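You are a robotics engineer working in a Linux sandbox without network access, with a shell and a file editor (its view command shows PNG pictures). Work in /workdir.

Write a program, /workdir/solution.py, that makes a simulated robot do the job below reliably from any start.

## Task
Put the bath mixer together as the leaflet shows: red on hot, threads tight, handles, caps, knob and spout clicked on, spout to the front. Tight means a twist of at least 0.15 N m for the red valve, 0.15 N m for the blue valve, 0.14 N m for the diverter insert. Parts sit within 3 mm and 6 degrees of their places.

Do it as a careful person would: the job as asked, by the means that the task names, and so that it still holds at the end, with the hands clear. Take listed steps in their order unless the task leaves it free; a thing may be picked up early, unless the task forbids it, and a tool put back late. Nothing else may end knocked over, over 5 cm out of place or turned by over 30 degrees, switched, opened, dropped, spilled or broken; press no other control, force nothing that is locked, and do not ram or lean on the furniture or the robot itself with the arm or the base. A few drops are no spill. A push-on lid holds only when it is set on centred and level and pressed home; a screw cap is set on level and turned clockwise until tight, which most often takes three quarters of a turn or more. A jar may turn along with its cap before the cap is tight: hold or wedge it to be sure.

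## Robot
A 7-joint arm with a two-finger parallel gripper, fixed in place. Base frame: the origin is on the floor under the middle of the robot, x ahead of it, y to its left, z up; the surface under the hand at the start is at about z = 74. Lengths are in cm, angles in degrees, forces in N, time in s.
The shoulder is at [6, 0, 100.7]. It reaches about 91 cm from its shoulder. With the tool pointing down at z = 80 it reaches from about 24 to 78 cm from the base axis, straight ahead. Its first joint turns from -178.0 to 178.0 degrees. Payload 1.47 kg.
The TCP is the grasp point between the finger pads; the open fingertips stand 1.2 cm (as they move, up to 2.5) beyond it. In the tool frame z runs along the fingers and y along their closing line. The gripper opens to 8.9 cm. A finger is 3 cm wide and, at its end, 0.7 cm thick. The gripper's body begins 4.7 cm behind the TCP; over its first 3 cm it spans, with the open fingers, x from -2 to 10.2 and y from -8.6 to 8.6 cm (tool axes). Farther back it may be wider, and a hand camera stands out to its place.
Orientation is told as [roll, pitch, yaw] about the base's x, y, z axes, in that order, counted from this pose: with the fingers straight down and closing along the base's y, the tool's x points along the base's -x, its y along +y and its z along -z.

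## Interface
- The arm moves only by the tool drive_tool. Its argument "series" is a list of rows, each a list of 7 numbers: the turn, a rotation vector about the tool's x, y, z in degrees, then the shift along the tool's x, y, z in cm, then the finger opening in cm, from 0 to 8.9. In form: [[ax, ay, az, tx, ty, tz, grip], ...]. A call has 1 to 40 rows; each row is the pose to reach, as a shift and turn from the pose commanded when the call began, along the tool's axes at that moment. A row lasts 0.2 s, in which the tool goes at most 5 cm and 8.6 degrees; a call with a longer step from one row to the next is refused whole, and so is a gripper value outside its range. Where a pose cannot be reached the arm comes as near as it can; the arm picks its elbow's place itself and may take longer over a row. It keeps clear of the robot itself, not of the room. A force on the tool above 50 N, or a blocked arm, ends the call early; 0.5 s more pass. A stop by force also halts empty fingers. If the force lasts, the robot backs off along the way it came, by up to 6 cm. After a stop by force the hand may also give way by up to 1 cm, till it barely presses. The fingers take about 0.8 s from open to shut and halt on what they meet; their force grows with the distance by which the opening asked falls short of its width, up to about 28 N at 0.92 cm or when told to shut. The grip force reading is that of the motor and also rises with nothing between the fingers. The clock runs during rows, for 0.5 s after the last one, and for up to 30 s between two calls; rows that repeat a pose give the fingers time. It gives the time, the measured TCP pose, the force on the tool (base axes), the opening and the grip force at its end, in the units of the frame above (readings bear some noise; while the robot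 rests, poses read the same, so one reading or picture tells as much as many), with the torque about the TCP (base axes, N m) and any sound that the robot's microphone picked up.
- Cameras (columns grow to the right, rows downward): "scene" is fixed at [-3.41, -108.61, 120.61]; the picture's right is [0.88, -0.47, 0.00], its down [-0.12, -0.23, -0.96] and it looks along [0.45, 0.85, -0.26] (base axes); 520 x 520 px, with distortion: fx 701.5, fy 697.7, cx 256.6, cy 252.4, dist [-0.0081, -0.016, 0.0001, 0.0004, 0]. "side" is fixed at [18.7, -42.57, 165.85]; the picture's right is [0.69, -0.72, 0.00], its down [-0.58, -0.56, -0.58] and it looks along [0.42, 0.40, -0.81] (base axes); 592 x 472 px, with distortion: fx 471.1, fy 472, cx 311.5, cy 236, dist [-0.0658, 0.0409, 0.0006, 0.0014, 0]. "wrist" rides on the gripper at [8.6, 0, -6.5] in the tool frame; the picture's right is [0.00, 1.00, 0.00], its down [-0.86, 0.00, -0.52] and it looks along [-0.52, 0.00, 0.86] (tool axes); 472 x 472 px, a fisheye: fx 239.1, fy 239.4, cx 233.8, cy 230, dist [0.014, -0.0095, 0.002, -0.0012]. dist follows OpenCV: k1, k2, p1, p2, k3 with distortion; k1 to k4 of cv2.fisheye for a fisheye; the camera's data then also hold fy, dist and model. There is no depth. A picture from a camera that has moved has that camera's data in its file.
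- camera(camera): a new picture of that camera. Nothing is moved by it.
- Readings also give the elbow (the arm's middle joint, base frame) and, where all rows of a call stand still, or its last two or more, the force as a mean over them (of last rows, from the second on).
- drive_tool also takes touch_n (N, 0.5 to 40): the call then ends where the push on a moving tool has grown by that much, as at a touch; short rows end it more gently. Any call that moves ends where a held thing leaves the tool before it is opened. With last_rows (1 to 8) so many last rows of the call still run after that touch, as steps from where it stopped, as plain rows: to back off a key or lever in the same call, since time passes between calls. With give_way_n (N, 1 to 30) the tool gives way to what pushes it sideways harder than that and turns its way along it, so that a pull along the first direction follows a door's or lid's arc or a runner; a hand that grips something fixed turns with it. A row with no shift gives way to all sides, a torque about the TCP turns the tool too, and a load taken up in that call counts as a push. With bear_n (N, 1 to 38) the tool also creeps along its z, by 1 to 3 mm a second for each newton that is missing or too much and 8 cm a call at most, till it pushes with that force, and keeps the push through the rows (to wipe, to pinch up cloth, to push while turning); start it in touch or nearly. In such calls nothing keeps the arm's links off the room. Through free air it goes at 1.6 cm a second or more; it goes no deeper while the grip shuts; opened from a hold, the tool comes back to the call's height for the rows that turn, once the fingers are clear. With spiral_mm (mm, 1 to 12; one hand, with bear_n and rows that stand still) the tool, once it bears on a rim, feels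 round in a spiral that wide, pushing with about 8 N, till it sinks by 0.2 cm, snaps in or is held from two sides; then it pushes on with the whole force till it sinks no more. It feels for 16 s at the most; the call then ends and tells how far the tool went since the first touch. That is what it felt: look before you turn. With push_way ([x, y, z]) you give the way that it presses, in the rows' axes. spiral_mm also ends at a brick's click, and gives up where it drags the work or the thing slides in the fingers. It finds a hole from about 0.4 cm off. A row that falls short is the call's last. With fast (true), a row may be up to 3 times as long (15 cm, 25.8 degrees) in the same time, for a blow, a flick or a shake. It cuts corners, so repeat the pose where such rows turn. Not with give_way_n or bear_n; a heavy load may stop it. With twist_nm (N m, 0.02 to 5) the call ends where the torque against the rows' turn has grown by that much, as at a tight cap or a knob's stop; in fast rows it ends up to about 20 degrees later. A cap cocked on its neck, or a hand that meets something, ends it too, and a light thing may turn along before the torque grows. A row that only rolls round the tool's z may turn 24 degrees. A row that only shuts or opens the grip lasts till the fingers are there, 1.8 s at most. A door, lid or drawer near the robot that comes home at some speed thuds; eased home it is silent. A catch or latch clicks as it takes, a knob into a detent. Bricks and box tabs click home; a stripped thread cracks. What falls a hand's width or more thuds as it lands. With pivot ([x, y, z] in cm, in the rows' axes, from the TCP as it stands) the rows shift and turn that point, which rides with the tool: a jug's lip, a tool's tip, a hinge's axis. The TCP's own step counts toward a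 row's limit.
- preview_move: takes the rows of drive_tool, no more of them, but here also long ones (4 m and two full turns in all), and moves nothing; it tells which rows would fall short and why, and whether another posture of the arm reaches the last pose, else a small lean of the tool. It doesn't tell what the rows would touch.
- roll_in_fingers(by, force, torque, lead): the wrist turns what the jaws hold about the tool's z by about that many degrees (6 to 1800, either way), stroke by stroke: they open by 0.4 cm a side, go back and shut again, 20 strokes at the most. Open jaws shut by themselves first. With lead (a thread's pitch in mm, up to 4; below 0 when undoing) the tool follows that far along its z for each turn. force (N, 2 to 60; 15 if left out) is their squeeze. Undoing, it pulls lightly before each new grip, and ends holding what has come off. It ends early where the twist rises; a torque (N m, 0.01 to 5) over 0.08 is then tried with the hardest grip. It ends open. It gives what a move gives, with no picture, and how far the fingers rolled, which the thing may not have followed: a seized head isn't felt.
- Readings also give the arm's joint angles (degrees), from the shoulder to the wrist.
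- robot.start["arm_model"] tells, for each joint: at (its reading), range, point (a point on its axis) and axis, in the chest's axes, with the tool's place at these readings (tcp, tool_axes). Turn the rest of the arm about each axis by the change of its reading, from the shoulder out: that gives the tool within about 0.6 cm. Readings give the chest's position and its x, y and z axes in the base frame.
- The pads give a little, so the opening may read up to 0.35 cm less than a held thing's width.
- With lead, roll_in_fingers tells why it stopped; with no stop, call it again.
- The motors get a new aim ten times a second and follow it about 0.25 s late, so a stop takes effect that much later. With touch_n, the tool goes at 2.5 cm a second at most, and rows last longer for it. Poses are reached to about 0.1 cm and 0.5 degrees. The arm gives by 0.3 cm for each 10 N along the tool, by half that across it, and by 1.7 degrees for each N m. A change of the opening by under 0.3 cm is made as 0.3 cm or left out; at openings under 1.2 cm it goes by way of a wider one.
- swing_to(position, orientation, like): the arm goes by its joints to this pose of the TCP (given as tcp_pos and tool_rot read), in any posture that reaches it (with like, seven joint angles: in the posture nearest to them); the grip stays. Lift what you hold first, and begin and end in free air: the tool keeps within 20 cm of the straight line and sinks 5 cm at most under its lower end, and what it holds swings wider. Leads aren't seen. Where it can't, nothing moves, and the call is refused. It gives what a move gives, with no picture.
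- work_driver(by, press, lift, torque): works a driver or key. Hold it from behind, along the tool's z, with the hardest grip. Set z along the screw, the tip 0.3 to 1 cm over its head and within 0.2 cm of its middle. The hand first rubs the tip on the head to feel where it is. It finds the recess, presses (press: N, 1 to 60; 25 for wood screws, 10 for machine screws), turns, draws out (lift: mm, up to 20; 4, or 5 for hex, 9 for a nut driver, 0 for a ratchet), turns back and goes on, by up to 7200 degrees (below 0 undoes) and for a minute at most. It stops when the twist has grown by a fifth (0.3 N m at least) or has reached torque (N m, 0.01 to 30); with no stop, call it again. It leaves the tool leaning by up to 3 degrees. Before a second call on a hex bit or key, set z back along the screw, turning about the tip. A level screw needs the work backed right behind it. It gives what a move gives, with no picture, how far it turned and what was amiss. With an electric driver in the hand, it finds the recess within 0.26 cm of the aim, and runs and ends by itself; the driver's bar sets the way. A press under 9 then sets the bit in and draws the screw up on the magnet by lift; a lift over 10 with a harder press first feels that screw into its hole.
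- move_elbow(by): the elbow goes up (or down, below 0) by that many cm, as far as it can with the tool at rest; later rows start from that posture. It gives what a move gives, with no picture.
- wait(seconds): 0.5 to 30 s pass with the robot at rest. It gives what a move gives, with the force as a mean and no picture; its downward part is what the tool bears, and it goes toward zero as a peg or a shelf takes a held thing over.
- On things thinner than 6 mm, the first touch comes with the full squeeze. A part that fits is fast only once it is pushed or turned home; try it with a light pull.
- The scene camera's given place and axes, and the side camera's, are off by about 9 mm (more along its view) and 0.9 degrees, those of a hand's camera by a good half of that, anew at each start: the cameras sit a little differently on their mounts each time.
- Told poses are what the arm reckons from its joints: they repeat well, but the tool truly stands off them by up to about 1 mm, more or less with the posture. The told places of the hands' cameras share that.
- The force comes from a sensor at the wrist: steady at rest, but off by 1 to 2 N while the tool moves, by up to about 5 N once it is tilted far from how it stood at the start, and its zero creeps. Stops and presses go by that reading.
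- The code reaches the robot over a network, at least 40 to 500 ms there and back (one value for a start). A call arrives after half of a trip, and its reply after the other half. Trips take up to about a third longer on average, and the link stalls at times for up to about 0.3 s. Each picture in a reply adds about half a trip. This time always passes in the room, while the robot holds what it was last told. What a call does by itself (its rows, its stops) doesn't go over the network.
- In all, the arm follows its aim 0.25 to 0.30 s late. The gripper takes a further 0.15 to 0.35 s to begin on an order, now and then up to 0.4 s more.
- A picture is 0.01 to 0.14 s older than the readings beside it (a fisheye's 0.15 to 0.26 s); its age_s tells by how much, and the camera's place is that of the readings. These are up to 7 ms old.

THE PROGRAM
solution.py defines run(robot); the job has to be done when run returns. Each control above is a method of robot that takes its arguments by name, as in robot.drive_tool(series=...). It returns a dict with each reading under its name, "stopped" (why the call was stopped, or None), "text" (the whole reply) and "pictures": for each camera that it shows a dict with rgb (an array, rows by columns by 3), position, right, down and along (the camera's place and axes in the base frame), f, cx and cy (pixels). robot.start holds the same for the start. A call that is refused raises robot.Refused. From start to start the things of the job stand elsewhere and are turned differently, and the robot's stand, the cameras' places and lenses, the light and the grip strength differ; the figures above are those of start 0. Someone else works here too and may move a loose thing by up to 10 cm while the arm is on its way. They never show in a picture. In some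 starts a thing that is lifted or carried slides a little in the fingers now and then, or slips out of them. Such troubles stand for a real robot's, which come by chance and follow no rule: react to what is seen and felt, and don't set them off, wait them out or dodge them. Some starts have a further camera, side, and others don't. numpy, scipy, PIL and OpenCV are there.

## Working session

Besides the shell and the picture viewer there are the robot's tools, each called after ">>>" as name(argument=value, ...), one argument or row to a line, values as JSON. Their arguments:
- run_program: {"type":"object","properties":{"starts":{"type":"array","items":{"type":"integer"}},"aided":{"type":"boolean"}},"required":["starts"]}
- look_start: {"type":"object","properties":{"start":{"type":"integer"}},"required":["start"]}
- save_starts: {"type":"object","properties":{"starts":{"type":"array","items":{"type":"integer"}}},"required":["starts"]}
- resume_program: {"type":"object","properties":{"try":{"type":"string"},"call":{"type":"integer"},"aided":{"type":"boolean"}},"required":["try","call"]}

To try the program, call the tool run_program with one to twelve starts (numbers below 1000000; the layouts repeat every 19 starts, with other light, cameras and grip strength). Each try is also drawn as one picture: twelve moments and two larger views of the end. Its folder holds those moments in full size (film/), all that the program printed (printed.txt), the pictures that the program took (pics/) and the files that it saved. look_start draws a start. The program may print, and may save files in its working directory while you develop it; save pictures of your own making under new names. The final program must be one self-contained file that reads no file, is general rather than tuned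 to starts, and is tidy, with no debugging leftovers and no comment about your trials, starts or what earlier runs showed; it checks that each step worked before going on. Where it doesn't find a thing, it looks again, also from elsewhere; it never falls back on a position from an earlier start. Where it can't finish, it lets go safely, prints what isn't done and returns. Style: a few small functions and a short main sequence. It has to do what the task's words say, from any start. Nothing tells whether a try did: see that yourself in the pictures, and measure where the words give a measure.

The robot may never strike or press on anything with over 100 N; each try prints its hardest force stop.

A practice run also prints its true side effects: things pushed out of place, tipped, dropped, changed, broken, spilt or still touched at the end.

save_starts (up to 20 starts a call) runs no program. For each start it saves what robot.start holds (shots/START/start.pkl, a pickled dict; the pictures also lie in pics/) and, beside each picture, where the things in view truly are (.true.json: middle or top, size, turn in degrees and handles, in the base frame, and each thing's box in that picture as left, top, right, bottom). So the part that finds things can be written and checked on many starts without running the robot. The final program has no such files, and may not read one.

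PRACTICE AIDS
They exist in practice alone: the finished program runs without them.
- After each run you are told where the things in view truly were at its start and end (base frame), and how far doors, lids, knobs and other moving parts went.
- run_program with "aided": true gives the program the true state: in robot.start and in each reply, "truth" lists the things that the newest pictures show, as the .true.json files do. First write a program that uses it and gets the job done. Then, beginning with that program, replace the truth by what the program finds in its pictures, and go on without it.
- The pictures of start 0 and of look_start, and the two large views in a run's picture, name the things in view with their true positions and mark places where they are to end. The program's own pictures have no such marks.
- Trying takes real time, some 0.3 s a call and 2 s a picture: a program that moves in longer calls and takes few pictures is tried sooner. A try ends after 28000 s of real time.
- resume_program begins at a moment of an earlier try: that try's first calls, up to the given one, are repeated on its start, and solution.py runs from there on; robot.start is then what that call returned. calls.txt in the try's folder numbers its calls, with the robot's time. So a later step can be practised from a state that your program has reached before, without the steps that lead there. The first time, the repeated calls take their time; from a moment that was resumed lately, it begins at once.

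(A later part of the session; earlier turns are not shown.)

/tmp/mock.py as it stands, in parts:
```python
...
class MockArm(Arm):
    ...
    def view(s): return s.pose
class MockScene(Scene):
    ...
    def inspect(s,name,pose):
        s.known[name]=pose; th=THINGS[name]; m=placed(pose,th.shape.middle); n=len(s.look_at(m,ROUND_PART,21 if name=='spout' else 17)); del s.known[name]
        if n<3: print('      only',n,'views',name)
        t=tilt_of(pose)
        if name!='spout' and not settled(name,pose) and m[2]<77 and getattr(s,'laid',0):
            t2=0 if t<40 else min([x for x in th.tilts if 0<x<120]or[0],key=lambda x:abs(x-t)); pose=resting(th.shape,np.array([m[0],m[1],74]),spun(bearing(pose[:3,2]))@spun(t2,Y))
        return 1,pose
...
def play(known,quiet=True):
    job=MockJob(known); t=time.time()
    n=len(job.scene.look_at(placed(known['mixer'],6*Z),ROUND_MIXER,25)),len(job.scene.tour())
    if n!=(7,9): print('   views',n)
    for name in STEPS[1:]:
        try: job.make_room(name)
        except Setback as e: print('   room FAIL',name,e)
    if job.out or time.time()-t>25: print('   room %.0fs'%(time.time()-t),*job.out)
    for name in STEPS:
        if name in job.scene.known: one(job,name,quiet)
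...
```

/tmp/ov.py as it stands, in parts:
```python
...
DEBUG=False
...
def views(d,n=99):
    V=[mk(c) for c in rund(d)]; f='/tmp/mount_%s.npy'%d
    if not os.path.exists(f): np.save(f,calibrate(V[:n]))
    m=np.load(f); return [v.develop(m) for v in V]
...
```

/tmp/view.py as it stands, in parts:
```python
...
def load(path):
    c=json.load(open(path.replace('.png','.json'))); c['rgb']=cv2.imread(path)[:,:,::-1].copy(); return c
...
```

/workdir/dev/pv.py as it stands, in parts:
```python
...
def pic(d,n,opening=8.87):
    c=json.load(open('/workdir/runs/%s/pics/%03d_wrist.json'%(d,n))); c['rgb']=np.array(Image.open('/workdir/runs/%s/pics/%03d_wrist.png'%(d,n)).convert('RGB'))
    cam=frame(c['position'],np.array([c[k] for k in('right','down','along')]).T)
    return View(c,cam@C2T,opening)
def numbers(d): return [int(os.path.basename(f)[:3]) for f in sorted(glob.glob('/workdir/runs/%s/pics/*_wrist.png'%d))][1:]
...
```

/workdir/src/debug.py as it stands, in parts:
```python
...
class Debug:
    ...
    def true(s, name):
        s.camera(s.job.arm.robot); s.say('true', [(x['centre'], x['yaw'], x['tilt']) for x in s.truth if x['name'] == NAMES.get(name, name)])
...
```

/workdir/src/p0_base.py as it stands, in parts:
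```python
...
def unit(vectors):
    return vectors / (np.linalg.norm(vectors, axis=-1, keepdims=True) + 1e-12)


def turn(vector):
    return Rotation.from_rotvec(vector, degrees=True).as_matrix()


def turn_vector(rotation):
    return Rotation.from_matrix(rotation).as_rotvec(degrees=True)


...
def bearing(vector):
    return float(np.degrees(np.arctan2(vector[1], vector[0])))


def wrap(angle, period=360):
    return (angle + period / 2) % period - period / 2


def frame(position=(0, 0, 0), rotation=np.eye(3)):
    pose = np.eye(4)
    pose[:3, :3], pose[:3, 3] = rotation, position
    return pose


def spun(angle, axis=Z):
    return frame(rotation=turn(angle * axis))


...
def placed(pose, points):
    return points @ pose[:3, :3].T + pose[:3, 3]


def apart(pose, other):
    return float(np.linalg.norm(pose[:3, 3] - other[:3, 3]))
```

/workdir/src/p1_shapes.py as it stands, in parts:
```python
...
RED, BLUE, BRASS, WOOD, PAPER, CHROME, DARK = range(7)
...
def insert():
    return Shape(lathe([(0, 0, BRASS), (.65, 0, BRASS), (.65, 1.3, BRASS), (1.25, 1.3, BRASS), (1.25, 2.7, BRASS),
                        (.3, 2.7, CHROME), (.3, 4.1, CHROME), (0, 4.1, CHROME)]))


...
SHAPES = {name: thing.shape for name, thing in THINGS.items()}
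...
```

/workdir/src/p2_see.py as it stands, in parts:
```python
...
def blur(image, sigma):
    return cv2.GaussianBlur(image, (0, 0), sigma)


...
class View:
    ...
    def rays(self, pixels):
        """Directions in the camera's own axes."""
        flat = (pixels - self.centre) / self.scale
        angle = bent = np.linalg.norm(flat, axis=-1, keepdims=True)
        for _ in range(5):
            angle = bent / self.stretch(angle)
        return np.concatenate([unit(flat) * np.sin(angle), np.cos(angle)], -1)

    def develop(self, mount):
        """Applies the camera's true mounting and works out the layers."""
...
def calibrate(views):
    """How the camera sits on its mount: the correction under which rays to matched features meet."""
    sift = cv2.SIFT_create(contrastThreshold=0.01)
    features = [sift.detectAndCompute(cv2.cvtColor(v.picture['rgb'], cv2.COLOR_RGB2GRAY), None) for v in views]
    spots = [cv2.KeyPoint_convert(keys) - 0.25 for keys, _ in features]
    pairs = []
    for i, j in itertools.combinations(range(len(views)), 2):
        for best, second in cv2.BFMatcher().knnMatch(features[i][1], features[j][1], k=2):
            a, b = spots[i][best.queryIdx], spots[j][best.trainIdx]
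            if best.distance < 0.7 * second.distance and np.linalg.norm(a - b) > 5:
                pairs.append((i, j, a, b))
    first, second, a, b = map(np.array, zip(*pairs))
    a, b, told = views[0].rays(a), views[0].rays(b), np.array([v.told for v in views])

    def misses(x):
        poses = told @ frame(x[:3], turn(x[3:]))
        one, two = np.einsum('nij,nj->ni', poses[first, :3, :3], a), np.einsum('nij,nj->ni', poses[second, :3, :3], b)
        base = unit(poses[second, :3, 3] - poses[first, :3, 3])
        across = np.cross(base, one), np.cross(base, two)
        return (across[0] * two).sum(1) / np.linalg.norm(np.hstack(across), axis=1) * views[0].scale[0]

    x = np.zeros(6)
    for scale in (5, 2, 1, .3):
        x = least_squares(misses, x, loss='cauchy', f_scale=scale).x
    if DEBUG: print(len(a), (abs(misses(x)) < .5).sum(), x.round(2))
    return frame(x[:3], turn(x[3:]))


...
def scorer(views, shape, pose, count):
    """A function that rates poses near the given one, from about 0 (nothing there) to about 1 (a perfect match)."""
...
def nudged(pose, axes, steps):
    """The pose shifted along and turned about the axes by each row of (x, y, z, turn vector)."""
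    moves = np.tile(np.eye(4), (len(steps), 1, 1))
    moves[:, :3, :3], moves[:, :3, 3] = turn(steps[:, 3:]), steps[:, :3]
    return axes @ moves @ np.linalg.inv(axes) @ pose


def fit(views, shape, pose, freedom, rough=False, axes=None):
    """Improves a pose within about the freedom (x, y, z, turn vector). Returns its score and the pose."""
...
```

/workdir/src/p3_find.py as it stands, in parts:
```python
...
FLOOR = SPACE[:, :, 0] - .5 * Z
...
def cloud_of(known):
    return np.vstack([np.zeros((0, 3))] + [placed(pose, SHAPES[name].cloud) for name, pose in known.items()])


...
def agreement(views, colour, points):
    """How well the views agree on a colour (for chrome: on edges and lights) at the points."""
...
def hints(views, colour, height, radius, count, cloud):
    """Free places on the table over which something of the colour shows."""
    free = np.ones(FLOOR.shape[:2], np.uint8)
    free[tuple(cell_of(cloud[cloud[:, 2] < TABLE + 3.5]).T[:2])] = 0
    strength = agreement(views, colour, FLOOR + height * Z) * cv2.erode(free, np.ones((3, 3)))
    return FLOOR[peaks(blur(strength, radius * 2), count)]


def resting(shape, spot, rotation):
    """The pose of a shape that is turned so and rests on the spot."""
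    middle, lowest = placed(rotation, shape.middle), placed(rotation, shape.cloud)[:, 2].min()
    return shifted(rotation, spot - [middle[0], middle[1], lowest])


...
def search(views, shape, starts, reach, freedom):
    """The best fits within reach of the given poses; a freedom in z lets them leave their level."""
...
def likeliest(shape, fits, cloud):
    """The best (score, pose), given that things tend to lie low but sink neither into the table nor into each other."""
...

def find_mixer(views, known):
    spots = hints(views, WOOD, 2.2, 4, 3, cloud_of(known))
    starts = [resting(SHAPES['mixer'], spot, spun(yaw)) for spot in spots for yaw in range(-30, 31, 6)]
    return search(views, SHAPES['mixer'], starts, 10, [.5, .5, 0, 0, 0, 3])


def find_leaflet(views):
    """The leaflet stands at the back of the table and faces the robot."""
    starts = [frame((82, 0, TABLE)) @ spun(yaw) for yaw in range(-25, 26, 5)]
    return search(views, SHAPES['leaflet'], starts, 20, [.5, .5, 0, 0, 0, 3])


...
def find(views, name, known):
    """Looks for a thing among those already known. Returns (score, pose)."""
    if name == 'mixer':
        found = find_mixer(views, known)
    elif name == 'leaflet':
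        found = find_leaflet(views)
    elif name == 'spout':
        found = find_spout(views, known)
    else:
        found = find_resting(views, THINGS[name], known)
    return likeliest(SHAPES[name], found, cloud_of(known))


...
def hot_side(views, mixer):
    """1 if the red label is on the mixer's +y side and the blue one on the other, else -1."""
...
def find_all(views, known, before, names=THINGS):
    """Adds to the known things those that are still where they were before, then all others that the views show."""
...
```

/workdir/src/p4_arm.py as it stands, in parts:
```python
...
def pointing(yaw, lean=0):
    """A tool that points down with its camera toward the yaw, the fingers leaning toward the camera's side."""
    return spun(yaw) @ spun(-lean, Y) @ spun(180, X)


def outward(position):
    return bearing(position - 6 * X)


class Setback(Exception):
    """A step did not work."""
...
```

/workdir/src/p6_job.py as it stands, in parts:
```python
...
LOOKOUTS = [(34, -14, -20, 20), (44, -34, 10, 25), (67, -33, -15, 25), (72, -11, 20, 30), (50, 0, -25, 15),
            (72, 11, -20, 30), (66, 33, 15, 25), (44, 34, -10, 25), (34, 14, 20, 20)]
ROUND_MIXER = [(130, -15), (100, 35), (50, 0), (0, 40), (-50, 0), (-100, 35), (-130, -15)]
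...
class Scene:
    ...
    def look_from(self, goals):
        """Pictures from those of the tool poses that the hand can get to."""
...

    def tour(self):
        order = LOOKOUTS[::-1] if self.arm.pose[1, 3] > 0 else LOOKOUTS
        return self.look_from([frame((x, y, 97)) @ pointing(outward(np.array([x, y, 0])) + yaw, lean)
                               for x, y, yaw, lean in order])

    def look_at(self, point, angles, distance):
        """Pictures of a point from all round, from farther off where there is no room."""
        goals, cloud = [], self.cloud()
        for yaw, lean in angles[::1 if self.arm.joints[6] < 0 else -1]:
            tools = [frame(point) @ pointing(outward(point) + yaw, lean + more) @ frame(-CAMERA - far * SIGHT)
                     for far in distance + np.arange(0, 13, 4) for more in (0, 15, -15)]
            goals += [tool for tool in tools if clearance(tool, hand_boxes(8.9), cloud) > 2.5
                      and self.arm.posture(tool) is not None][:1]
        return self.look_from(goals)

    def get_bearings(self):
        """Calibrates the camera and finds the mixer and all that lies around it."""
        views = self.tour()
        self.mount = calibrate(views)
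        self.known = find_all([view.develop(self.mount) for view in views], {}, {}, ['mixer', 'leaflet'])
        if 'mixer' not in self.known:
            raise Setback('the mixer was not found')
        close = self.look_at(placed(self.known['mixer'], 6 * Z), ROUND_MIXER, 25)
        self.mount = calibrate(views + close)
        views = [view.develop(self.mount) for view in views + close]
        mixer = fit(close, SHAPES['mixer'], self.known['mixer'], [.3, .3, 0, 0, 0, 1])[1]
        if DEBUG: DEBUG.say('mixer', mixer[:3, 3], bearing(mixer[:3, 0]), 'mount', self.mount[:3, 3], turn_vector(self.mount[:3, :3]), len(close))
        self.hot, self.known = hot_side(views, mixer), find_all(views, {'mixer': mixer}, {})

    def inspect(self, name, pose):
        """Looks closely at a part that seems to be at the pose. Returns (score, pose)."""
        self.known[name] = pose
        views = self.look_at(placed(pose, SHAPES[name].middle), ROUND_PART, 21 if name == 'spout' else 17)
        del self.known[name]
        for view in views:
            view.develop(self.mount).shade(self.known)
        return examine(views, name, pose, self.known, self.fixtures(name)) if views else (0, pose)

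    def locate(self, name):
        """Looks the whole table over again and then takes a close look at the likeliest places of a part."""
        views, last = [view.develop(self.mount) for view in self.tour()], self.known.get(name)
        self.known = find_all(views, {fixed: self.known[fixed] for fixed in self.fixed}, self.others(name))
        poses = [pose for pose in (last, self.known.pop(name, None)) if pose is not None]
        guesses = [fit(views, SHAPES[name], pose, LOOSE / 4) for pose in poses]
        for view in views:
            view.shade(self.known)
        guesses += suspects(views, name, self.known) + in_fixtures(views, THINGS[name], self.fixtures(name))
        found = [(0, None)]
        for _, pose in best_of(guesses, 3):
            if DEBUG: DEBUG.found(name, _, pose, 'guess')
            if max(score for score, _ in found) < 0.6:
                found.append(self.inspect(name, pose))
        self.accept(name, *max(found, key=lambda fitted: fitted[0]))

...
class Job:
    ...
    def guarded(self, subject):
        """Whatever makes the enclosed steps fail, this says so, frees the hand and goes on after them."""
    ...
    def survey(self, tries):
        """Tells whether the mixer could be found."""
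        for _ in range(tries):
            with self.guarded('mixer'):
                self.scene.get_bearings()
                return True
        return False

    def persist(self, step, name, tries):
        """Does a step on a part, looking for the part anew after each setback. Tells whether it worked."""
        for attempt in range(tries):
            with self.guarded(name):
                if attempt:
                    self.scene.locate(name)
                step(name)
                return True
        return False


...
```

View /tmp/k.png

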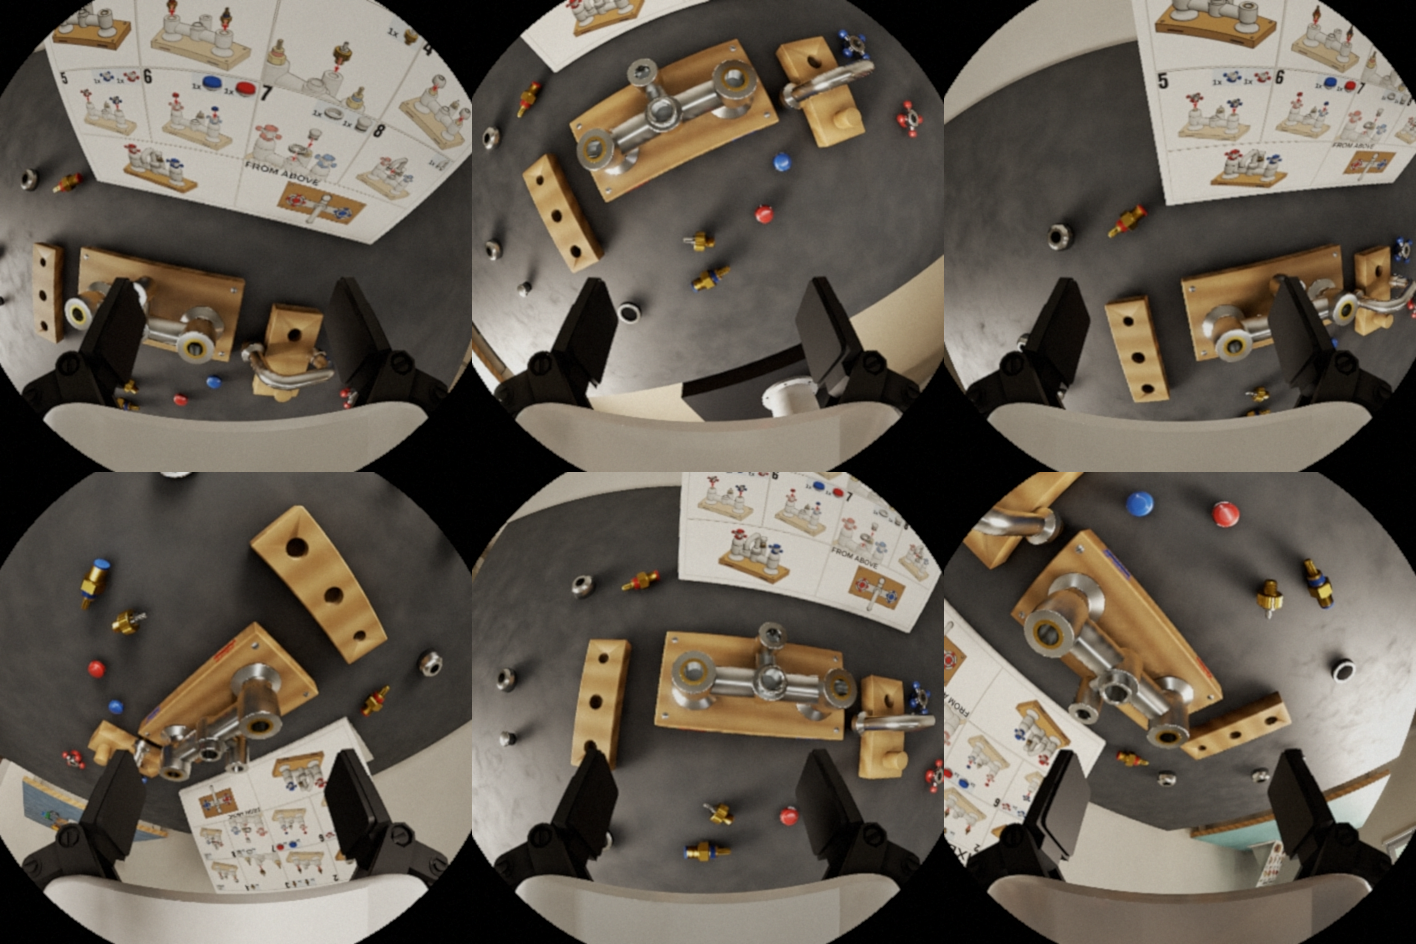

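```bash
cd /workdir/dev; export OMP_NUM_THREADS=1 OPENBLAS_NUM_THREADS=1; cat > cal1.py <<'E'
from pv import *
def matches(views):
    sift = cv2.SIFT_create(contrastThreshold=0.01)
    features = [sift.detectAndCompute(cv2.cvtColor(v.picture['rgb'], cv2.COLOR_RGB2GRAY), None) for v in views]
    spots = [cv2.KeyPoint_convert(keys) - 0.25 for keys, _ in features]
    pairs = []
    for i, j in itertools.combinations(range(len(views)), 2):
        for best, second in cv2.BFMatcher().knnMatch(features[i][1], features[j][1], k=2):
            a, b = spots[i][best.queryIdx], spots[j][best.trainIdx]
            if best.distance < 0.7 * second.distance and np.linalg.norm(a - b) > 5:
                pairs.append((i, j, a, b))
    first, second, a, b = map(np.array, zip(*pairs))
    return first, second, views[0].rays(a), views[0].rays(b), np.array([v.told for v in views]), views[0].scale[0], a, b
if __name__=='__main__':
    ds=[os.path.basename(d) for d in sorted(glob.glob('/workdir/runs/0*')) if os.path.basename(d)[:3] in ('039','040','041','044','045','046','047')]
    for d in ds[int(sys.argv[1])::2]:
        pickle.dump(matches([pic(d,n) for n in numbers(d)[:16]]),open('/tmp/match_%s.pkl'%d,'wb'))
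E
(python3 cal1.py 0 & python3 cal1.py 1; wait); ls /tmp/match_* | wc -l
cat > cal2.py <<'E'
from ov import *
def problem(M,n):
    first,second,a,b,told,f,pa,pb=M; k=second<n; first,second,a,b=first[k],second[k],a[k],b[k]
    def misses(x):
        poses = told @ frame(x[:3], turn(x[3:]))
        one, two = np.einsum('nij,nj->ni', poses[first, :3, :3], a), np.einsum('nij,nj->ni', poses[second, :3, :3], b)
        base = unit(poses[second, :3, 3] - poses[first, :3, 3])
        across = np.cross(base, one), np.cross(base, two)
        return (across[0] * two).sum(1) / np.linalg.norm(np.hstack(across), axis=1) * f
    return misses
def old(misses,log=None):
    x=np.zeros(6)
    for scale in (5,2,1,.3):
        x=least_squares(misses,x,loss='cauchy',f_scale=scale).x
        if log is not None: log.append(x)
    return x
if __name__=='__main__':
  for f in sorted(glob.glob('/tmp/match_*.pkl')):
    M=pickle.load(open(f,'rb')); m9,m16=problem(M,9),problem(M,16); L=[]; x9,x16=old(m9,L),old(m16)
    print(f[11:-4],len(m9(x9)),(abs(m9(x9))<.5).sum(),len(m16(x16)),(abs(m16(x16))<.5).sum(),x16,'d9 %.2f %.2f'%(abs(x9-x16)[:3].max(),abs(x9-x16)[3:].max()),'stage1 %.2f %.2f'%(abs(L[0]-x16)[:3].max(),abs(L[0]-x16)[3:].max()))
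E
python3 cal2.py
```

```text
45
039_start200 1010 130 5616 1550 [-0.05  0.01 -0.02  0.06  0.67 -0.14] d9 0.13 0.13 stage1 1.77 1.71
039_start201 1263 227 6605 2305 [-0.75 -0.08 -1.06 -0.23 -0.27  0.71] d9 0.20 0.03 stage1 0.93 0.92
039_start202 825 125 4936 1670 [-0.02 -0.22  0.65 -0.18  0.26 -0.01] d9 0.12 0.07 stage1 0.85 1.09
039_start203 1330 267 7502 3041 [ 0.06 -0.38 -0.58 -0.07  0.32 -0.08] d9 0.11 0.07 stage1 0.42 0.61
039_start204 1183 257 6943 3218 [ 0.29  0.04  0.77  0.18 -0.61  0.32] d9 0.18 0.17 stage1 0.54 1.03
039_start205 1090 157 6632 2801 [ 0.02 -0.27  0.69 -0.29 -0.27 -0.11] d9 0.12 0.02 stage1 0.61 0.56
040_start206 1219 260 6891 3067 [ 0.57  0.65 -0.13 -0.46  0.48  0.21] d9 0.07 0.08 stage1 1.93 1.75
040_start207 1147 127 5964 1743 [-1.16 -0.07 -0.06  0.39  0.07 -0.41] d9 0.22 0.10 stage1 1.09 2.25
040_start208 950 165 4454 1433 [-0.35  0.68  1.28  0.17 -0.18  0.39] d9 0.01 0.08 stage1 1.41 1.35
040_start209 1257 262 7218 3104 [ 0.    0.21  0.38  0.05 -0.12  0.11] d9 0.10 0.08 stage1 0.33 0.38
040_start210 1394 195 6504 2209 [-0.19 -0.57 -0.28 -0.25  0.13  0.08] d9 0.21 0.14 stage1 1.10 1.74
040_start211 1290 152 6374 1882 [ 0.16  0.07  0.49 -0.07  0.15  0.65] d9 0.24 0.03 stage1 0.17 0.66
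040_start212 1290 194 6884 2444 [ 0.16 -0.26  0.24  0.55  0.24 -0.04] d9 0.19 0.02 stage1 3.19 2.78
041_start213 1222 178 7072 2236 [-0.36  0.11  0.16 -0.34 -0.12  0.17] d9 0.26 0.20 stage1 0.89 0.70
041_start214 1091 231 6346 2374 [ 0.07  0.39  0.2   0.28  0.02 -0.31] d9 0.30 0.13 stage1 0.17 0.04
041_start215 1136 168 6538 2423 [-0.51 -0.24  0.66  0.36  0.32 -0.25] d9 0.08 0.05 stage1 0.51 1.32
041_start216 896 150 4719 1734 [-0.51 -0.08  0.87 -0.15 -0.18  0.13] d9 0.06 0.04 stage1 1.44 2.44
041_start217 1139 281 6826 3080 [ 0.22 -0.18 -0.24  0.24  0.03  0.06] d9 0.70 0.06 stage1 1.20 1.51
041_start218 1116 137 6439 2125 [-0.14  0.61  1.04 -0.16  0.44 -0.13] d9 0.19 0.21 stage1 5.10 8.25
044_start300 1040 188 6690 2597 [ 0.58 -0.15  0.46 -0.62  0.41 -0.3 ] d9 0.14 0.13 stage1 2.56 0.60
044_start301 1053 265 6070 3051 [-0.02  0.5  -0.14 -0.22  0.22  0.34] d9 0.05 0.05 stage1 0.61 0.89
044_start302 1181 135 6043 1746 [-0.17 -0.58  0.16 -0.54  0.07  0.05] d9 0.46 0.07 stage1 2.59 0.25
044_start303 1334 194 6086 2029 [ 0.12 -0.09 -0.48 -0.01 -0.6  -0.48] d9 0.18 0.19 stage1 0.57 0.35
044_start304 1510 210 7611 2685 [ 0.21 -0.18 -1.23 -0.24  0.33  0.25] d9 0.10 0.13 stage1 0.71 0.58
044_start305 863 157 4547 1798 [-0.21 -0.58 -0.71 -0.5   0.15 -0.31] d9 0.10 0.07 stage1 1.04 0.84
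045_start306 1144 140 6353 2279 [-0.22 -0.17 -0.35 -0.11  0.31 -0.04] d9 0.18 0.09 stage1 0.79 1.49
045_start307 1301 209 7679 3135 [ 0.49 -0.14  0.42 -0.17  0.4  -0.02] d9 0.07 0.08 stage1 0.29 0.16
045_start308 1154 258 7475 3525 [ 0.14 -0.02 -1.29 -0.33 -0.44 -0.17] d9 0.11 0.08 stage1 0.55 1.32
045_start309 1207 176 5857 1841 [-0.08 -0.01  0.2  -0.04  0.    0.04] d9 0.17 0.02 stage1 2.13 2.40
045_start310 1255 166 6748 2342 [ 0.07 -0.56 -0.84 -0.   -0.19  0.15] d9 0.02 0.05 stage1 0.80 0.78
045_start311 1154 258 7131 3384 [ 0.04 -0.27 -0.11  0.2  -0.19 -1.02] d9 0.24 0.06 stage1 0.79 0.17
045_start312 1169 274 7299 3555 [ 0.02  0.02 -0.45 -0.58 -0.14  0.09] d9 0.24 0.08 stage1 1.29 1.54
046_start313 1075 184 6985 2833 [-0.01 -0.14 -0.51 -0.11 -0.11 -0.59] d9 0.14 0.08 stage1 2.39 1.40
046_start314 1027 122 6751 2650 [ 0.16 -0.29  0.35  0.27  0.52  0.24] d9 0.22 0.06 stage1 1.38 0.62
046_start315 1141 275 5896 2787 [-0.41 -0.15  0.96 -0.69 -0.2   0.15] d9 0.04 0.06 stage1 1.03 1.35
046_start316 1093 114 5876 1897 [-0.1   0.28  0.9   0.49  0.22 -0.05] d9 0.15 0.15 stage1 0.49 1.21
046_start317 1155 217 6687 2208 [ 0.1   0.28  0.64  0.12 -0.19 -0.02] d9 0.01 0.10 stage1 0.44 0.73
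046_start318 1303 221 7120 2388 [ 0.37 -0.17  0.43 -0.28 -0.13  0.07] d9 0.09 0.10 stage1 2.88 3.09
047_start1019 911 150 4745 1651 [ 0.04 -0.26 -0.63  0.5   0.3  -0.05] d9 0.09 0.12 stage1 0.76 0.58
047_start2041 1230 239 6573 2640 [-0.61  0.09  0.16  0.26 -0.08 -0.16] d9 0.11 0.05 stage1 0.28 0.41
047_start3077 1138 213 5900 2120 [ 0.18 -0.22  0.44  0.42  0.27 -0.23] d9 0.20 0.07 stage1 3.15 3.69
047_start4113 1075 75 6181 2349 [-0.02  0.24  0.66  0.18  0.04  0.12] d9 14.05 18.93 stage1 14.70 19.87
047_start5150 1390 210 6411 2171 [ 0.09  0.08 -0.41 -0.38 -0.57 -0.1 ] d9 0.38 0.07 stage1 0.98 1.34
047_start6187 1272 173 6412 2254 [-0.51 -0.2  -0.25  0.37 -0.42 -0.28] d9 0.41 0.17 stage1 0.37 0.38
047_start7222 1157 168 6551 1989 [ 0.02 -0.57 -0.33 -0.27  0.2   0.34] d9 0.18 0.18 stage1 1.57 0.18
```

```bash
cd /workdir/dev; export OMP_NUM_THREADS=1 OPENBLAS_NUM_THREADS=1; cat > cal3.py <<'E'
from cal2 import *
def tanh(scales,w):
    def solve(misses):
        x=np.zeros(6)
        for s in scales: x=least_squares(lambda x: np.r_[np.tanh(misses(x)/s), w*x],x).x
        return x
    return solve
def cauchy(scales,b):
    def solve(misses):
        x=np.zeros(6)
        for s in scales: x=least_squares(misses,x,loss='cauchy',f_scale=s,bounds=(-b,b)).x
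        return x
    return solve
S={'old':old,'tanh w1':tanh((5,2,1,.5),1),'tanh w.3':tanh((5,2,1,.5),.3),'tanh w2':tanh((5,2,1,.5),2),'tanh8 w1':tanh((8,4,2,1,.5),1),'bounded':cauchy((5,2,1,.3),3)}
rng=np.random.default_rng(int(sys.argv[1])); R={k:[] for k in S}
for f in sorted(glob.glob('/tmp/match_*.pkl')):
    M=pickle.load(open(f,'rb')); x16=old(problem(M,16)); true=frame(x16[:3],turn(x16[3:]))
    for k in range(3):
        e=x16 if k==0 else rng.normal(0,[.35,.35,.7,.4,.4,.4])*1.6
        N=list(M); N[4]=M[4]@true@np.linalg.inv(frame(e[:3],turn(e[3:])))
        m=problem(N,9)
        for n,s in S.items(): d=abs(s(m)-e); R[n].append((d[:3].max(),d[3:].max()))
for n,r in R.items():
    r=np.array(r); print(n,'median',np.median(r,0),'p95',np.percentile(r,95,0),'max',r.max(0),'bad',((r[:,0]>1)|(r[:,1]>.6)).sum(),'of',len(r))
E
(python3 cal3.py 0 > /tmp/m1.txt & python3 cal3.py 1 > /tmp/m2.txt; wait); cat /tmp/m1.txt /tmp/m2.txt
```

```text
old median [0.15 0.08] p95 [0.46 0.2 ] max [14.23 18.93] bad 3 of 135
tanh w1 median [0.15 0.09] p95 [0.39 0.19] max [0.72 0.22] bad 0 of 135
tanh w.3 median [0.15 0.09] p95 [0.39 0.19] max [0.75 0.22] bad 0 of 135
tanh w2 median [0.17 0.09] p95 [0.53 0.21] max [1.23 0.29] bad 1 of 135
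tanh8 w1 median [0.15 0.09] p95 [0.39 0.19] max [0.72 0.22] bad 0 of 135
bounded median [0.15 0.08] p95 [0.41 0.19] max [0.7  0.21] bad 0 of 135
old median [0.15 0.08] p95 [0.46 0.2 ] max [14.1  18.93] bad 3 of 135
tanh w1 median [0.14 0.09] p95 [0.37 0.19] max [0.69 0.22] bad 0 of 135
tanh w.3 median [0.15 0.09] p95 [0.38 0.19] max [0.74 0.22] bad 0 of 135
tanh w2 median [0.16 0.09] p95 [0.6 0.2] max [2.42 0.23] bad 2 of 135
tanh8 w1 median [0.14 0.09] p95 [0.37 0.19] max [0.69 0.22] bad 0 of 135
bounded median [0.15 0.08] p95 [0.41 0.19] max [0.7  0.21] bad 0 of 135
```

```bash
cd /workdir/dev; export OMP_NUM_THREADS=1 OPENBLAS_NUM_THREADS=1; cat > cal4.py <<'E'
exec(open('cal3.py').read().split("S={")[0])
def both(misses):
    x=np.zeros(6)
    for s in (5,2,1,.5): x=least_squares(lambda x: np.r_[np.tanh(misses(x)/s), x/2],x).x
    return x
S={'old':old,'tanh w1':tanh((5,2,1,.5),1),'tanh w.5':both,'bounded':cauchy((5,2,1,.3),3)}
rng=np.random.default_rng(int(sys.argv[1])); R={k:[] for k in S}; D=[]
for f in sorted(glob.glob('/tmp/match_*.pkl')):
    M=pickle.load(open(f,'rb')); x16=old(problem(M,16)); true=frame(x16[:3],turn(x16[3:])); D.append(both(problem(M,16))-x16)
    good=abs(problem(M,16)(x16))<2
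    for k in range(4):
        e=rng.normal(0,[.35,.35,.7,.4,.4,.4])*1.2
        keep=~good|(rng.random(len(good))<.5)
        N=[a[keep] for a in M[:4]]+[M[4]@true@np.linalg.inv(frame(e[:3],turn(e[3:])))]+list(M[5:])
        m=problem(N,9)
        for n,s in S.items(): d=abs(s(m)-e); R[n].append((d[:3].max(),d[3:].max()))
for n,r in R.items():
    r=np.array(r); print(n,'median',np.median(r,0),'p95',np.percentile(r,95,0),'max',r.max(0),'bad',((r[:,0]>1)|(r[:,1]>.6)).sum(),'of',len(r))
np.set_printoptions(precision=3); print('16 views diff',np.mean(D,0),np.std(D,0),abs(np.array(D)).max(0))
E
(python3 cal4.py 0 > /tmp/m1.txt & python3 cal4.py 1 > /tmp/m2.txt; wait); cat /tmp/m1.txt /tmp/m2.txt
```

```text
old median [0.37 0.25] p95 [36.36 37.05] max [48.66 46.29] bad 78 of 180
tanh w1 median [0.16 0.1 ] p95 [0.55 0.4 ] max [1.71 0.99] bad 7 of 180
tanh w.5 median [0.2  0.11] p95 [0.75 0.82] max [2.84 3.34] bad 14 of 180
bounded median [0.23 0.15] p95 [2.8  2.66] max [4.   3.44] bad 37 of 180
16 views diff [-0.001 -0.     0.001 -0.     0.002  0.002] [0.006 0.002 0.002 0.003 0.009 0.003] [0.017 0.004 0.007 0.008 0.029 0.015]
old median [0.38 0.22] p95 [36.72 36.74] max [47.56 46.72] bad 79 of 180
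tanh w1 median [0.17 0.11] p95 [0.59 0.42] max [1.26 2.23] bad 5 of 180
tanh w.5 median [0.17 0.11] p95 [0.76 0.54] max [1.91 3.46] bad 12 of 180
bounded median [0.22 0.15] p95 [2.21 2.73] max [3.78 3.47] bad 43 of 180
16 views diff [-0.001 -0.     0.001 -0.     0.002  0.002] [0.006 0.002 0.002 0.003 0.009 0.003] [0.017 0.004 0.007 0.008 0.029 0.015]
```

```bash
cd /workdir; cp -r src src_bak_044; python3 - <<'E'
p='src/p2_see.py'
s=open(p).read()
old="""    for scale in (5, 2, 1, .3):
        x = least_squares(misses, x, loss='cauchy', f_scale=scale).x
"""
new="""    for scale in (5, 2, 1, .5):
        x = least_squares(lambda x: np.r_[np.tanh(misses(x) / scale), x], x).x
"""
assert old in s
s=s.replace(old,new)
old='''    """How the camera sits on its mount: the correction under which rays to matched features meet."""'''
new='''    """How the camera sits on its mount: the small correction under which the most rays to matched features meet."""'''
assert old in s
s=s.replace(old,new)
open(p,'w').write(s)

p='src/p6_job.py'
s=open(p).read()
a=s.index('    def get_bearings(self):'); b=s.index('    def inspect(self')
s=s[:a]+'''    def mixer_in(self, views):
        """Calibrates the camera on the views. Returns the mixer's pose, which only fits if that went well."""
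        self.mount = calibrate(views)
        score, pose = find([view.develop(self.mount) for view in views], 'mixer', {})
        if DEBUG: DEBUG.say('mixer', round(score, 2), pose[:3, 3], 'mount', self.mount[:3, 3], turn_vector(self.mount[:3, :3]), len(views))
        if score < 0.55:
            raise Setback('it was not found')
        return pose

    def get_bearings(self, misses):
        """Finds the mixer, its hot side and all that lies around it."""
        views = self.tour(misses)
        self.known = find_all(views, {'mixer': self.mixer_in(views)}, {}, ['mixer', 'leaflet'])
        close = self.look_at(placed(self.known['mixer'], 6 * Z), ROUND_MIXER, 25)
        views += close
        mixer = fit(close, SHAPES['mixer'], self.mixer_in(views), [.3, .3, 0, 0, 0, 1])[1]
        self.hot, self.known = hot_side(views, mixer), find_all(views, {'mixer': mixer}, {})

'''+s[b:]
old=s[s.index('    def tour(self):'):s.index('    def look_at(self')]
new='''    def tour(self, misses):
        """Pictures of the whole table, from elsewhere after each miss."""
        order, side = LOOKOUTS[::-1] if self.arm.pose[1, 3] > 0 else LOOKOUTS, wrap(misses, 3)
        return self.look_from([frame((x, y + 4 * side, 97)) @ pointing(outward(x * X + y * Y) + yaw + 15 * side, lean)
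                               for x, y, yaw, lean in order])

'''
s=s.replace(old,new)
for old,new in [("def locate(self, name):","def locate(self, name, misses):"),("for view in self.tour()]","for view in self.tour(misses)]"),
  ("        for _ in range(tries):\n            with self.guarded('mixer'):\n                self.scene.get_bearings()","        for attempt in range(tries):\n            with self.guarded('mixer'):\n                self.scene.get_bearings(attempt)"),
  ("self.scene.locate(name)","self.scene.locate(name, attempt - 1)")]:
    assert old in s, old
    s=s.replace(old,new)
open(p,'w').write(s)
E
cd dev; sed -i 's/job.scene.tour()/job.scene.tour(0)/' mock.py; export OMP_NUM_THREADS=1 OPENBLAS_NUM_THREADS=1; cat > cal5.py <<'E'
from pv import *
ds=[os.path.basename(d) for d in sorted(glob.glob('/workdir/runs/0*')) if os.path.basename(d)[:3] in ('039','040','041','044','045','046','047')]
for d in ds[int(sys.argv[1])::2]:
    V=[pic(d,n) for n in numbers(d)[:16]]; t=time.time()
    m=calibrate(V[:9]); s1,p1=find([v.develop(m) for v in V[:9]],'mixer',{})
    m=calibrate(V); F=find_mixer([v.develop(m) for v in V],{}); s2,p2=likeliest(SHAPES['mixer'],F,cloud_of({}))
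    s3,p3=fit(V[9:],SHAPES['mixer'],p2,[.3,.3,0,0,0,1]); s4,p4=fit(V[9:],SHAPES['mixer'],p1,[.3,.3,0,0,0,1])
    second=max([s for s,p in F if apart(p,p2)>1],default=0)
    print(d,'%.2f %.2f %.2f second %.2f'%(s1,s2,s3,second),p3[:2,3],'%.2f'%bearing(p3[:3,0]),'first off %.2f'%apart(p1,p3),'old way %.3f'%apart(p3,p4),'%.0fs'%(time.time()-t),flush=True)
E
(python3 cal5.py 0 > /tmp/m1.txt & python3 cal5.py 1 > /tmp/m2.txt; wait); sort /tmp/m1.txt /tmp/m2.txt
```

```text
039_start200 0.92 0.92 0.92 second 0.43 [61.99 -0.97] -0.05 first off 0.09 old way 0.022 9s
039_start201 1.00 0.92 0.91 second 0.33 [62.   -0.87] 0.01 first off 0.04 old way 0.002 9s
039_start202 0.96 1.00 1.00 second 0.35 [62.04 -1.  ] -0.09 first off 0.12 old way 0.003 10s
039_start203 0.95 1.00 1.00 second 0.50 [62.05  3.97] -0.06 first off 0.02 old way 0.004 9s
039_start204 0.92 0.97 0.97 second 0.47 [62.01  9.12] 0.03 first off 0.06 old way 0.006 8s
039_start205 0.85 0.95 0.95 second 0.50 [62.01  3.98] 0.01 first off 0.05 old way 0.004 9s
040_start206 0.93 1.00 0.99 second 0.47 [62.01  9.1 ] -0.03 first off 0.06 old way 0.007 9s
040_start207 0.94 1.01 1.02 second 0.50 [61.91 -0.88] -0.05 first off 0.12 old way 0.006 10s
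040_start208 0.98 1.03 1.03 second 0.37 [62.02  9.04] -0.05 first off 0.11 old way 0.010 8s
040_start209 0.95 0.99 0.99 second 0.38 [62.06 -0.98] -0.11 first off 0.07 old way 0.005 9s
040_start210 0.96 0.97 0.97 second 0.43 [ 61.9  -10.94] 0.10 first off 0.05 old way 0.018 10s
040_start211 0.93 0.99 0.99 second 0.37 [ 62.16 -10.89] 0.01 first off 0.02 old way 0.004 10s
040_start212 0.95 1.01 1.01 second 0.50 [66.97 -1.04] -0.16 first off 0.06 old way 0.006 10s
041_start213 0.88 0.97 0.95 second 0.33 [62.12 -0.95] 0.07 first off 0.09 old way 0.016 11s
041_start214 0.88 0.91 0.92 second 0.36 [61.97 -1.03] -0.09 first off 0.07 old way 0.008 8s
041_start215 0.98 0.98 0.97 second 0.35 [ 61.96 -10.9 ] -0.07 first off 0.10 old way 0.003 9s
041_start216 0.86 1.03 1.02 second 0.39 [66.98 -5.98] -0.07 first off 0.05 old way 0.011 8s
041_start217 0.63 0.93 0.93 second 0.34 [ 66.96 -11.05] -0.13 first off 0.24 old way 0.028 9s
041_start218 0.95 0.96 0.96 second 0.46 [62.12 -0.99] -0.02 first off 0.07 old way 0.011 11s
044_start300 0.90 0.96 0.96 second 0.50 [61.91  4.08] -0.04 first off 0.05 old way 0.010 9s
044_start301 0.91 0.92 0.93 second 0.45 [62.07  9.06] 0.05 first off 0.01 old way 0.009 7s
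044_start302 0.80 0.98 0.98 second 0.51 [62.08 -0.95] 0.01 first off 0.10 old way 0.005 12s
044_start303 0.90 0.98 0.98 second 0.32 [61.93  8.96] 0.08 first off 0.09 old way 0.007 10s
044_start304 0.97 0.98 0.97 second 0.35 [62.03 -0.87] 0.10 first off 0.05 old way 0.002 11s
044_start305 1.01 1.02 1.02 second 0.45 [ 62.03 -11.04] -0.04 first off 0.04 old way 0.005 8s
045_start306 0.94 0.94 0.95 second 0.37 [ 62.07 -11.05] 0.02 first off 0.08 old way 0.010 11s
045_start307 1.02 1.03 1.03 second 0.48 [66.96 -1.09] -0.04 first off 0.05 old way 0.010 9s
045_start308 0.89 0.92 0.93 second 0.36 [61.93 -0.91] 0.04 first off 0.11 old way 0.021 8s
045_start309 0.92 0.95 0.96 second 0.39 [61.9  -1.02] 0.08 first off 0.05 old way 0.025 12s
045_start310 1.02 1.01 1.01 second 0.38 [ 61.95 -11.04] 0.04 first off 0.03 old way 0.005 9s
045_start311 0.90 0.96 0.97 second 0.40 [66.97 -5.81] 0.06 first off 0.03 old way 0.011 8s
045_start312 0.80 0.94 0.94 second 0.46 [ 66.93 -10.87] 0.04 first off 0.07 old way 0.003 8s
046_start313 0.98 0.99 0.98 second 0.35 [62.01 -1.09] -0.07 first off 0.04 old way 0.006 9s
046_start314 0.85 0.91 0.92 second 0.32 [61.91 -1.14] -0.04 first off 0.07 old way 0.015 9s
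046_start315 0.93 0.93 0.93 second 0.33 [61.91 -0.97] -0.03 first off 0.06 old way 0.013 7s
046_start316 0.82 0.99 1.00 second 0.37 [61.99 -1.03] 0.06 first off 0.21 old way 0.004 11s
046_start317 0.89 0.45 0.45 second 0.33 [62.15 -3.41] 0.46 first off 7.64 old way 7.616 9s
046_start318 0.90 0.96 0.96 second 0.47 [62.01  9.05] -0.05 first off 0.09 old way 0.011 9s
047_start1019 1.00 1.02 1.01 second 0.38 [61.89 -0.85] 0.15 first off 0.00 old way 0.005 8s
047_start2041 0.97 0.99 0.98 second 0.35 [ 67.01 -11.01] 0.01 first off 0.04 old way 0.002 9s
047_start3077 0.95 0.96 0.96 second 0.36 [62.04  9.12] 0.02 first off 0.07 old way 0.007 9s
047_start4113 0.85 0.94 0.94 second 0.42 [61.92 -0.8 ] 0.12 first off 0.05 old way 0.014 9s
047_start5150 0.84 0.99 0.99 second 0.43 [ 62.05 -11.01] 0.00 first off 0.08 old way 0.006 9s
047_start6187 0.86 0.98 0.98 second 0.34 [62.01 -1.  ] 0.06 first off 0.17 old way 0.021 9s
047_start7222 0.88 0.95 0.95 second 0.38 [ 61.95 -10.86] 0.02 first off 0.06 old way 0.009 10s
```

```bash
cd /workdir/dev; export OMP_NUM_THREADS=1 OPENBLAS_NUM_THREADS=1; cat > /tmp/c.py <<'E'
import sys; sys.path.insert(0,'/workdir/dev')
from pv import *
d='046_start317'
V=[pic(d,n) for n in numbers(d)[:16]]
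m=calibrate(V); V=[v.develop(m) for v in V]; shape=SHAPES['mixer']
spots=hints(V,WOOD,2.2,4,3,cloud_of({})); print(spots)
grid=np.arange(-10,10.1,.5); steps=np.array([(x,y,0,0,0,0) for x in grid for y in grid])
for spot in spots[:2]:
  for yaw in (-6,0,6):
    start=resting(shape,spot,spun(yaw)); poses=nudged(start,np.eye(4),steps)
    for n in (25,80):
        sc=scorer(V,shape,start,n)(poses,soft=True); near=np.linalg.norm(poses[:,:2,3]-[62,4],axis=1)<.6
        print(spot,yaw,n,'best %.3f'%sc.max(),poses[sc.argmax()][:2,3],'at truth %.3f'%sc[near].max(initial=0))
for s,p in find_mixer(V,{}): print(round(s,3),p[:3,3],round(bearing(p[:3,0]),1))
E
python3 /tmp/c.py
```

```text
[[ 68.5 -12.5  74. ]
 [ 61.   22.5  74. ]
 [ 85.5   0.   74. ]]
[ 68.5 -12.5  74. ] -6 25 best 0.283 [62.01 -3.4 ] at truth 0.000
[ 68.5 -12.5  74. ] -6 80 best 0.315 [62.01 -3.4 ] at truth 0.000
[ 68.5 -12.5  74. ] 0 25 best 0.306 [62.  -3.5] at truth 0.000
[ 68.5 -12.5  74. ] 0 80 best 0.349 [62.  -3.5] at truth 0.000
[ 68.5 -12.5  74. ] 6 25 best 0.312 [63.01 -2.6 ] at truth 0.000
[ 68.5 -12.5  74. ] 6 80 best 0.311 [63.01 -3.1 ] at truth 0.000
[61.  22.5 74. ] -6 25 best 0.264 [63.01 19.1 ] at truth 0.000
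[61.  22.5 74. ] -6 80 best 0.234 [62.51 12.6 ] at truth 0.000
[61.  22.5 74. ] 0 25 best 0.292 [62. 15.] at truth 0.000
[61.  22.5 74. ] 0 80 best 0.290 [62.  12.5] at truth 0.000
[61.  22.5 74. ] 6 25 best 0.274 [61.51 14.9 ] at truth 0.000
[61.  22.5 74. ] 6 80 best 0.269 [62.01 12.4 ] at truth 0.000
0.454 [62.15 -3.45 74.  ] 0.5
0.25 [64.21 -6.53 74.  ] 13.1
0.26 [62.82 11.56 74.  ] 21.4
0.296 [62.24 19.19 74.  ] -1.6
0.331 [65.74 -9.86 74.  ] 29.0
```

```bash
cd /workdir; python3 - <<'E'
p='src/p3_find.py'
s=open(p).read()
a=s.index('def find_mixer('); b=s.index('def find_leaflet(')
s=s[:a]+'''def find_mixer(views):
    """The mixer faces the robot, on one of the patches of the table that show the most wood."""
    wood = blur(agreement(views, WOOD, FLOOR + 2.2 * Z), 6)[::16, ::16]
    spots = FLOOR[::16, ::16].reshape(-1, 3)[np.argsort(-wood.ravel())[:16]]
    starts = [resting(SHAPES['mixer'], spot, spun(yaw)) for spot in spots for yaw in range(-30, 31, 6)]
    return search(views, SHAPES['mixer'], starts, 4.4, [.5, .5, 0, 0, 0, 3])


'''+s[b:]
s=s.replace("found = find_mixer(views, known)","found = find_mixer(views)")
open(p,'w').write(s)
E
cd dev; export OMP_NUM_THREADS=1 OPENBLAS_NUM_THREADS=1; cat > cal5.py <<'E'
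from pv import *
ds=[os.path.basename(d) for d in sorted(glob.glob('/workdir/runs/0*')) if os.path.basename(d)[:3] in ('039','040','041','044','045','046','047')]
def rank(V,p):
    wood = blur(agreement(V, WOOD, FLOOR + 2.2 * Z), 6)[::16, ::16]
    spots = FLOOR[::16, ::16].reshape(-1, 3)[np.argsort(-wood.ravel())]
    return np.flatnonzero(abs(spots-placed(p,SHAPES['mixer'].middle))[:,:2].max(1)<4.4)[0]
for d in ds[int(sys.argv[1])::2]:
    V=[pic(d,n) for n in numbers(d)[:16]]; t=time.time()
    m=calibrate(V[:9]); T=[v.develop(m) for v in V[:9]]; s1,p1=find(T,'mixer',{}); r1=rank(T,p1)
    m=calibrate(V); V=[v.develop(m) for v in V]; t=time.time(); F=find_mixer(V); t=time.time()-t; s2,p2=likeliest(SHAPES['mixer'],F,cloud_of({}))
    s3,p3=fit(V[9:],SHAPES['mixer'],p2,[.3,.3,0,0,0,1])
    second=max([s for s,p in F if apart(p,p2)>1],default=0)
    print(d,'%.2f %.2f %.2f second %.2f'%(s1,s2,s3,second),p3[:2,3],'%.2f'%bearing(p3[:3,0]),'first off %.2f'%apart(p1,p3),'rank',r1,rank(V,p3),'%.0fs'%t,flush=True)
E
(python3 cal5.py 0 > /tmp/m1.txt & python3 cal5.py 1 > /tmp/m2.txt; wait); sort /tmp/m1.txt /tmp/m2.txt
```

```text
039_start200 0.92 0.92 0.92 second 0.46 [61.99 -0.96] -0.04 first off 0.09 rank 2 4 3s
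039_start201 1.00 0.91 0.91 second 0.48 [62.   -0.87] -0.03 first off 0.03 rank 2 4 3s
039_start202 0.96 1.00 1.00 second 0.48 [62.05 -1.01] -0.04 first off 0.13 rank 1 3 3s
039_start203 0.95 1.00 1.00 second 0.51 [62.05  3.97] -0.06 first off 0.02 rank 4 6 3s
039_start204 0.93 0.97 0.97 second 0.48 [62.02  9.12] 0.09 first off 0.07 rank 5 6 3s
039_start205 0.85 0.95 0.95 second 0.52 [62.02  3.96] 0.02 first off 0.06 rank 3 4 3s
040_start206 0.93 0.99 0.98 second 0.47 [62.01  9.1 ] -0.07 first off 0.06 rank 5 6 4s
040_start207 0.94 1.01 1.02 second 0.50 [61.92 -0.88] -0.04 first off 0.12 rank 1 3 4s
040_start208 0.98 1.04 1.03 second 0.46 [62.03  9.04] 0.01 first off 0.11 rank 6 6 4s
040_start209 0.95 0.99 0.99 second 0.48 [62.06 -0.98] -0.15 first off 0.08 rank 3 8 4s
040_start210 0.96 0.98 0.97 second 0.46 [ 61.89 -10.94] 0.08 first off 0.05 rank 4 5 4s
040_start211 0.93 0.99 0.99 second 0.46 [ 62.16 -10.89] 0.04 first off 0.02 rank 5 5 4s
040_start212 0.95 1.01 1.01 second 0.51 [66.97 -1.03] -0.18 first off 0.07 rank 7 7 4s
041_start213 0.88 0.97 0.95 second 0.47 [62.13 -0.94] 0.10 first off 0.11 rank 2 4 4s
041_start214 0.88 0.92 0.92 second 0.46 [61.97 -1.03] -0.14 first off 0.07 rank 1 5 4s
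041_start215 0.99 0.99 0.97 second 0.47 [ 61.96 -10.92] -0.03 first off 0.10 rank 4 4 3s
041_start216 0.86 1.02 1.02 second 0.45 [66.98 -5.98] 0.03 first off 0.06 rank 3 3 4s
041_start217 0.63 0.93 0.93 second 0.45 [ 66.96 -11.05] -0.18 first off 0.25 rank 3 5 4s
041_start218 0.95 0.96 0.96 second 0.47 [62.12 -0.99] -0.02 first off 0.07 rank 1 7 4s
044_start300 0.90 0.96 0.96 second 0.51 [61.91  4.08] -0.04 first off 0.05 rank 1 5 4s
044_start301 0.91 0.93 0.93 second 0.44 [62.07  9.06] 0.04 first off 0.01 rank 5 5 4s
044_start302 0.80 0.98 0.98 second 0.51 [62.08 -0.95] -0.02 first off 0.11 rank 1 4 4s
044_start303 0.91 0.97 0.98 second 0.47 [61.93  8.96] 0.06 first off 0.10 rank 4 4 4s
044_start304 0.97 0.98 0.97 second 0.47 [62.03 -0.88] 0.09 first off 0.05 rank 3 5 4s
044_start305 1.01 1.02 1.02 second 0.48 [ 62.03 -11.04] -0.06 first off 0.05 rank 3 5 4s
045_start306 0.94 0.95 0.95 second 0.45 [ 62.07 -11.04] -0.04 first off 0.08 rank 5 5 3s
045_start307 1.02 1.03 1.03 second 0.50 [66.96 -1.09] -0.11 first off 0.05 rank 7 7 4s
045_start308 0.89 0.93 0.93 second 0.58 [61.93 -0.91] 0.10 first off 0.13 rank 3 6 4s
045_start309 0.92 0.95 0.96 second 0.47 [61.9  -1.03] 0.08 first off 0.05 rank 1 4 3s
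045_start310 1.02 1.00 1.01 second 0.47 [ 61.95 -11.03] 0.02 first off 0.01 rank 4 6 4s
045_start311 0.90 0.97 0.97 second 0.44 [66.96 -5.81] 0.13 first off 0.03 rank 5 4 3s
045_start312 0.80 0.94 0.94 second 0.48 [ 66.92 -10.87] 0.07 first off 0.05 rank 4 5 3s
046_start313 0.98 0.99 0.98 second 0.48 [62.01 -1.09] -0.05 first off 0.03 rank 1 6 4s
046_start314 0.84 0.90 0.92 second 0.46 [61.91 -1.14] -0.10 first off 0.07 rank 2 4 4s
046_start315 0.92 0.93 0.93 second 0.45 [61.92 -0.96] -0.06 first off 0.06 rank 2 4 3s
046_start316 0.82 1.00 1.00 second 0.46 [61.99 -1.03] 0.08 first off 0.21 rank 1 4 4s
046_start317 0.89 0.89 0.89 second 0.45 [62.06  4.21] 0.11 first off 0.06 rank 1 3 4s
046_start318 0.90 0.96 0.95 second 0.46 [62.01  9.05] -0.06 first off 0.09 rank 3 4 4s
047_start1019 1.00 1.01 1.01 second 0.49 [61.89 -0.85] 0.15 first off 0.01 rank 2 6 4s
047_start2041 0.97 0.99 0.99 second 0.47 [ 67.02 -11.  ] -0.02 first off 0.05 rank 4 5 3s
047_start3077 0.95 0.96 0.96 second 0.36 [62.04  9.13] 0.04 first off 0.07 rank 5 6 4s
047_start4113 0.85 0.94 0.94 second 0.47 [61.93 -0.79] 0.13 first off 0.03 rank 1 4 4s
047_start5150 0.84 0.99 0.99 second 0.49 [ 62.05 -11.01] 0.03 first off 0.08 rank 4 6 4s
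047_start6187 0.86 0.98 0.98 second 0.48 [62.01 -1.  ] 0.05 first off 0.18 rank 1 3 4s
047_start7222 0.88 0.95 0.95 second 0.47 [ 61.95 -10.86] 0.05 first off 0.07 rank 5 5 4s
```

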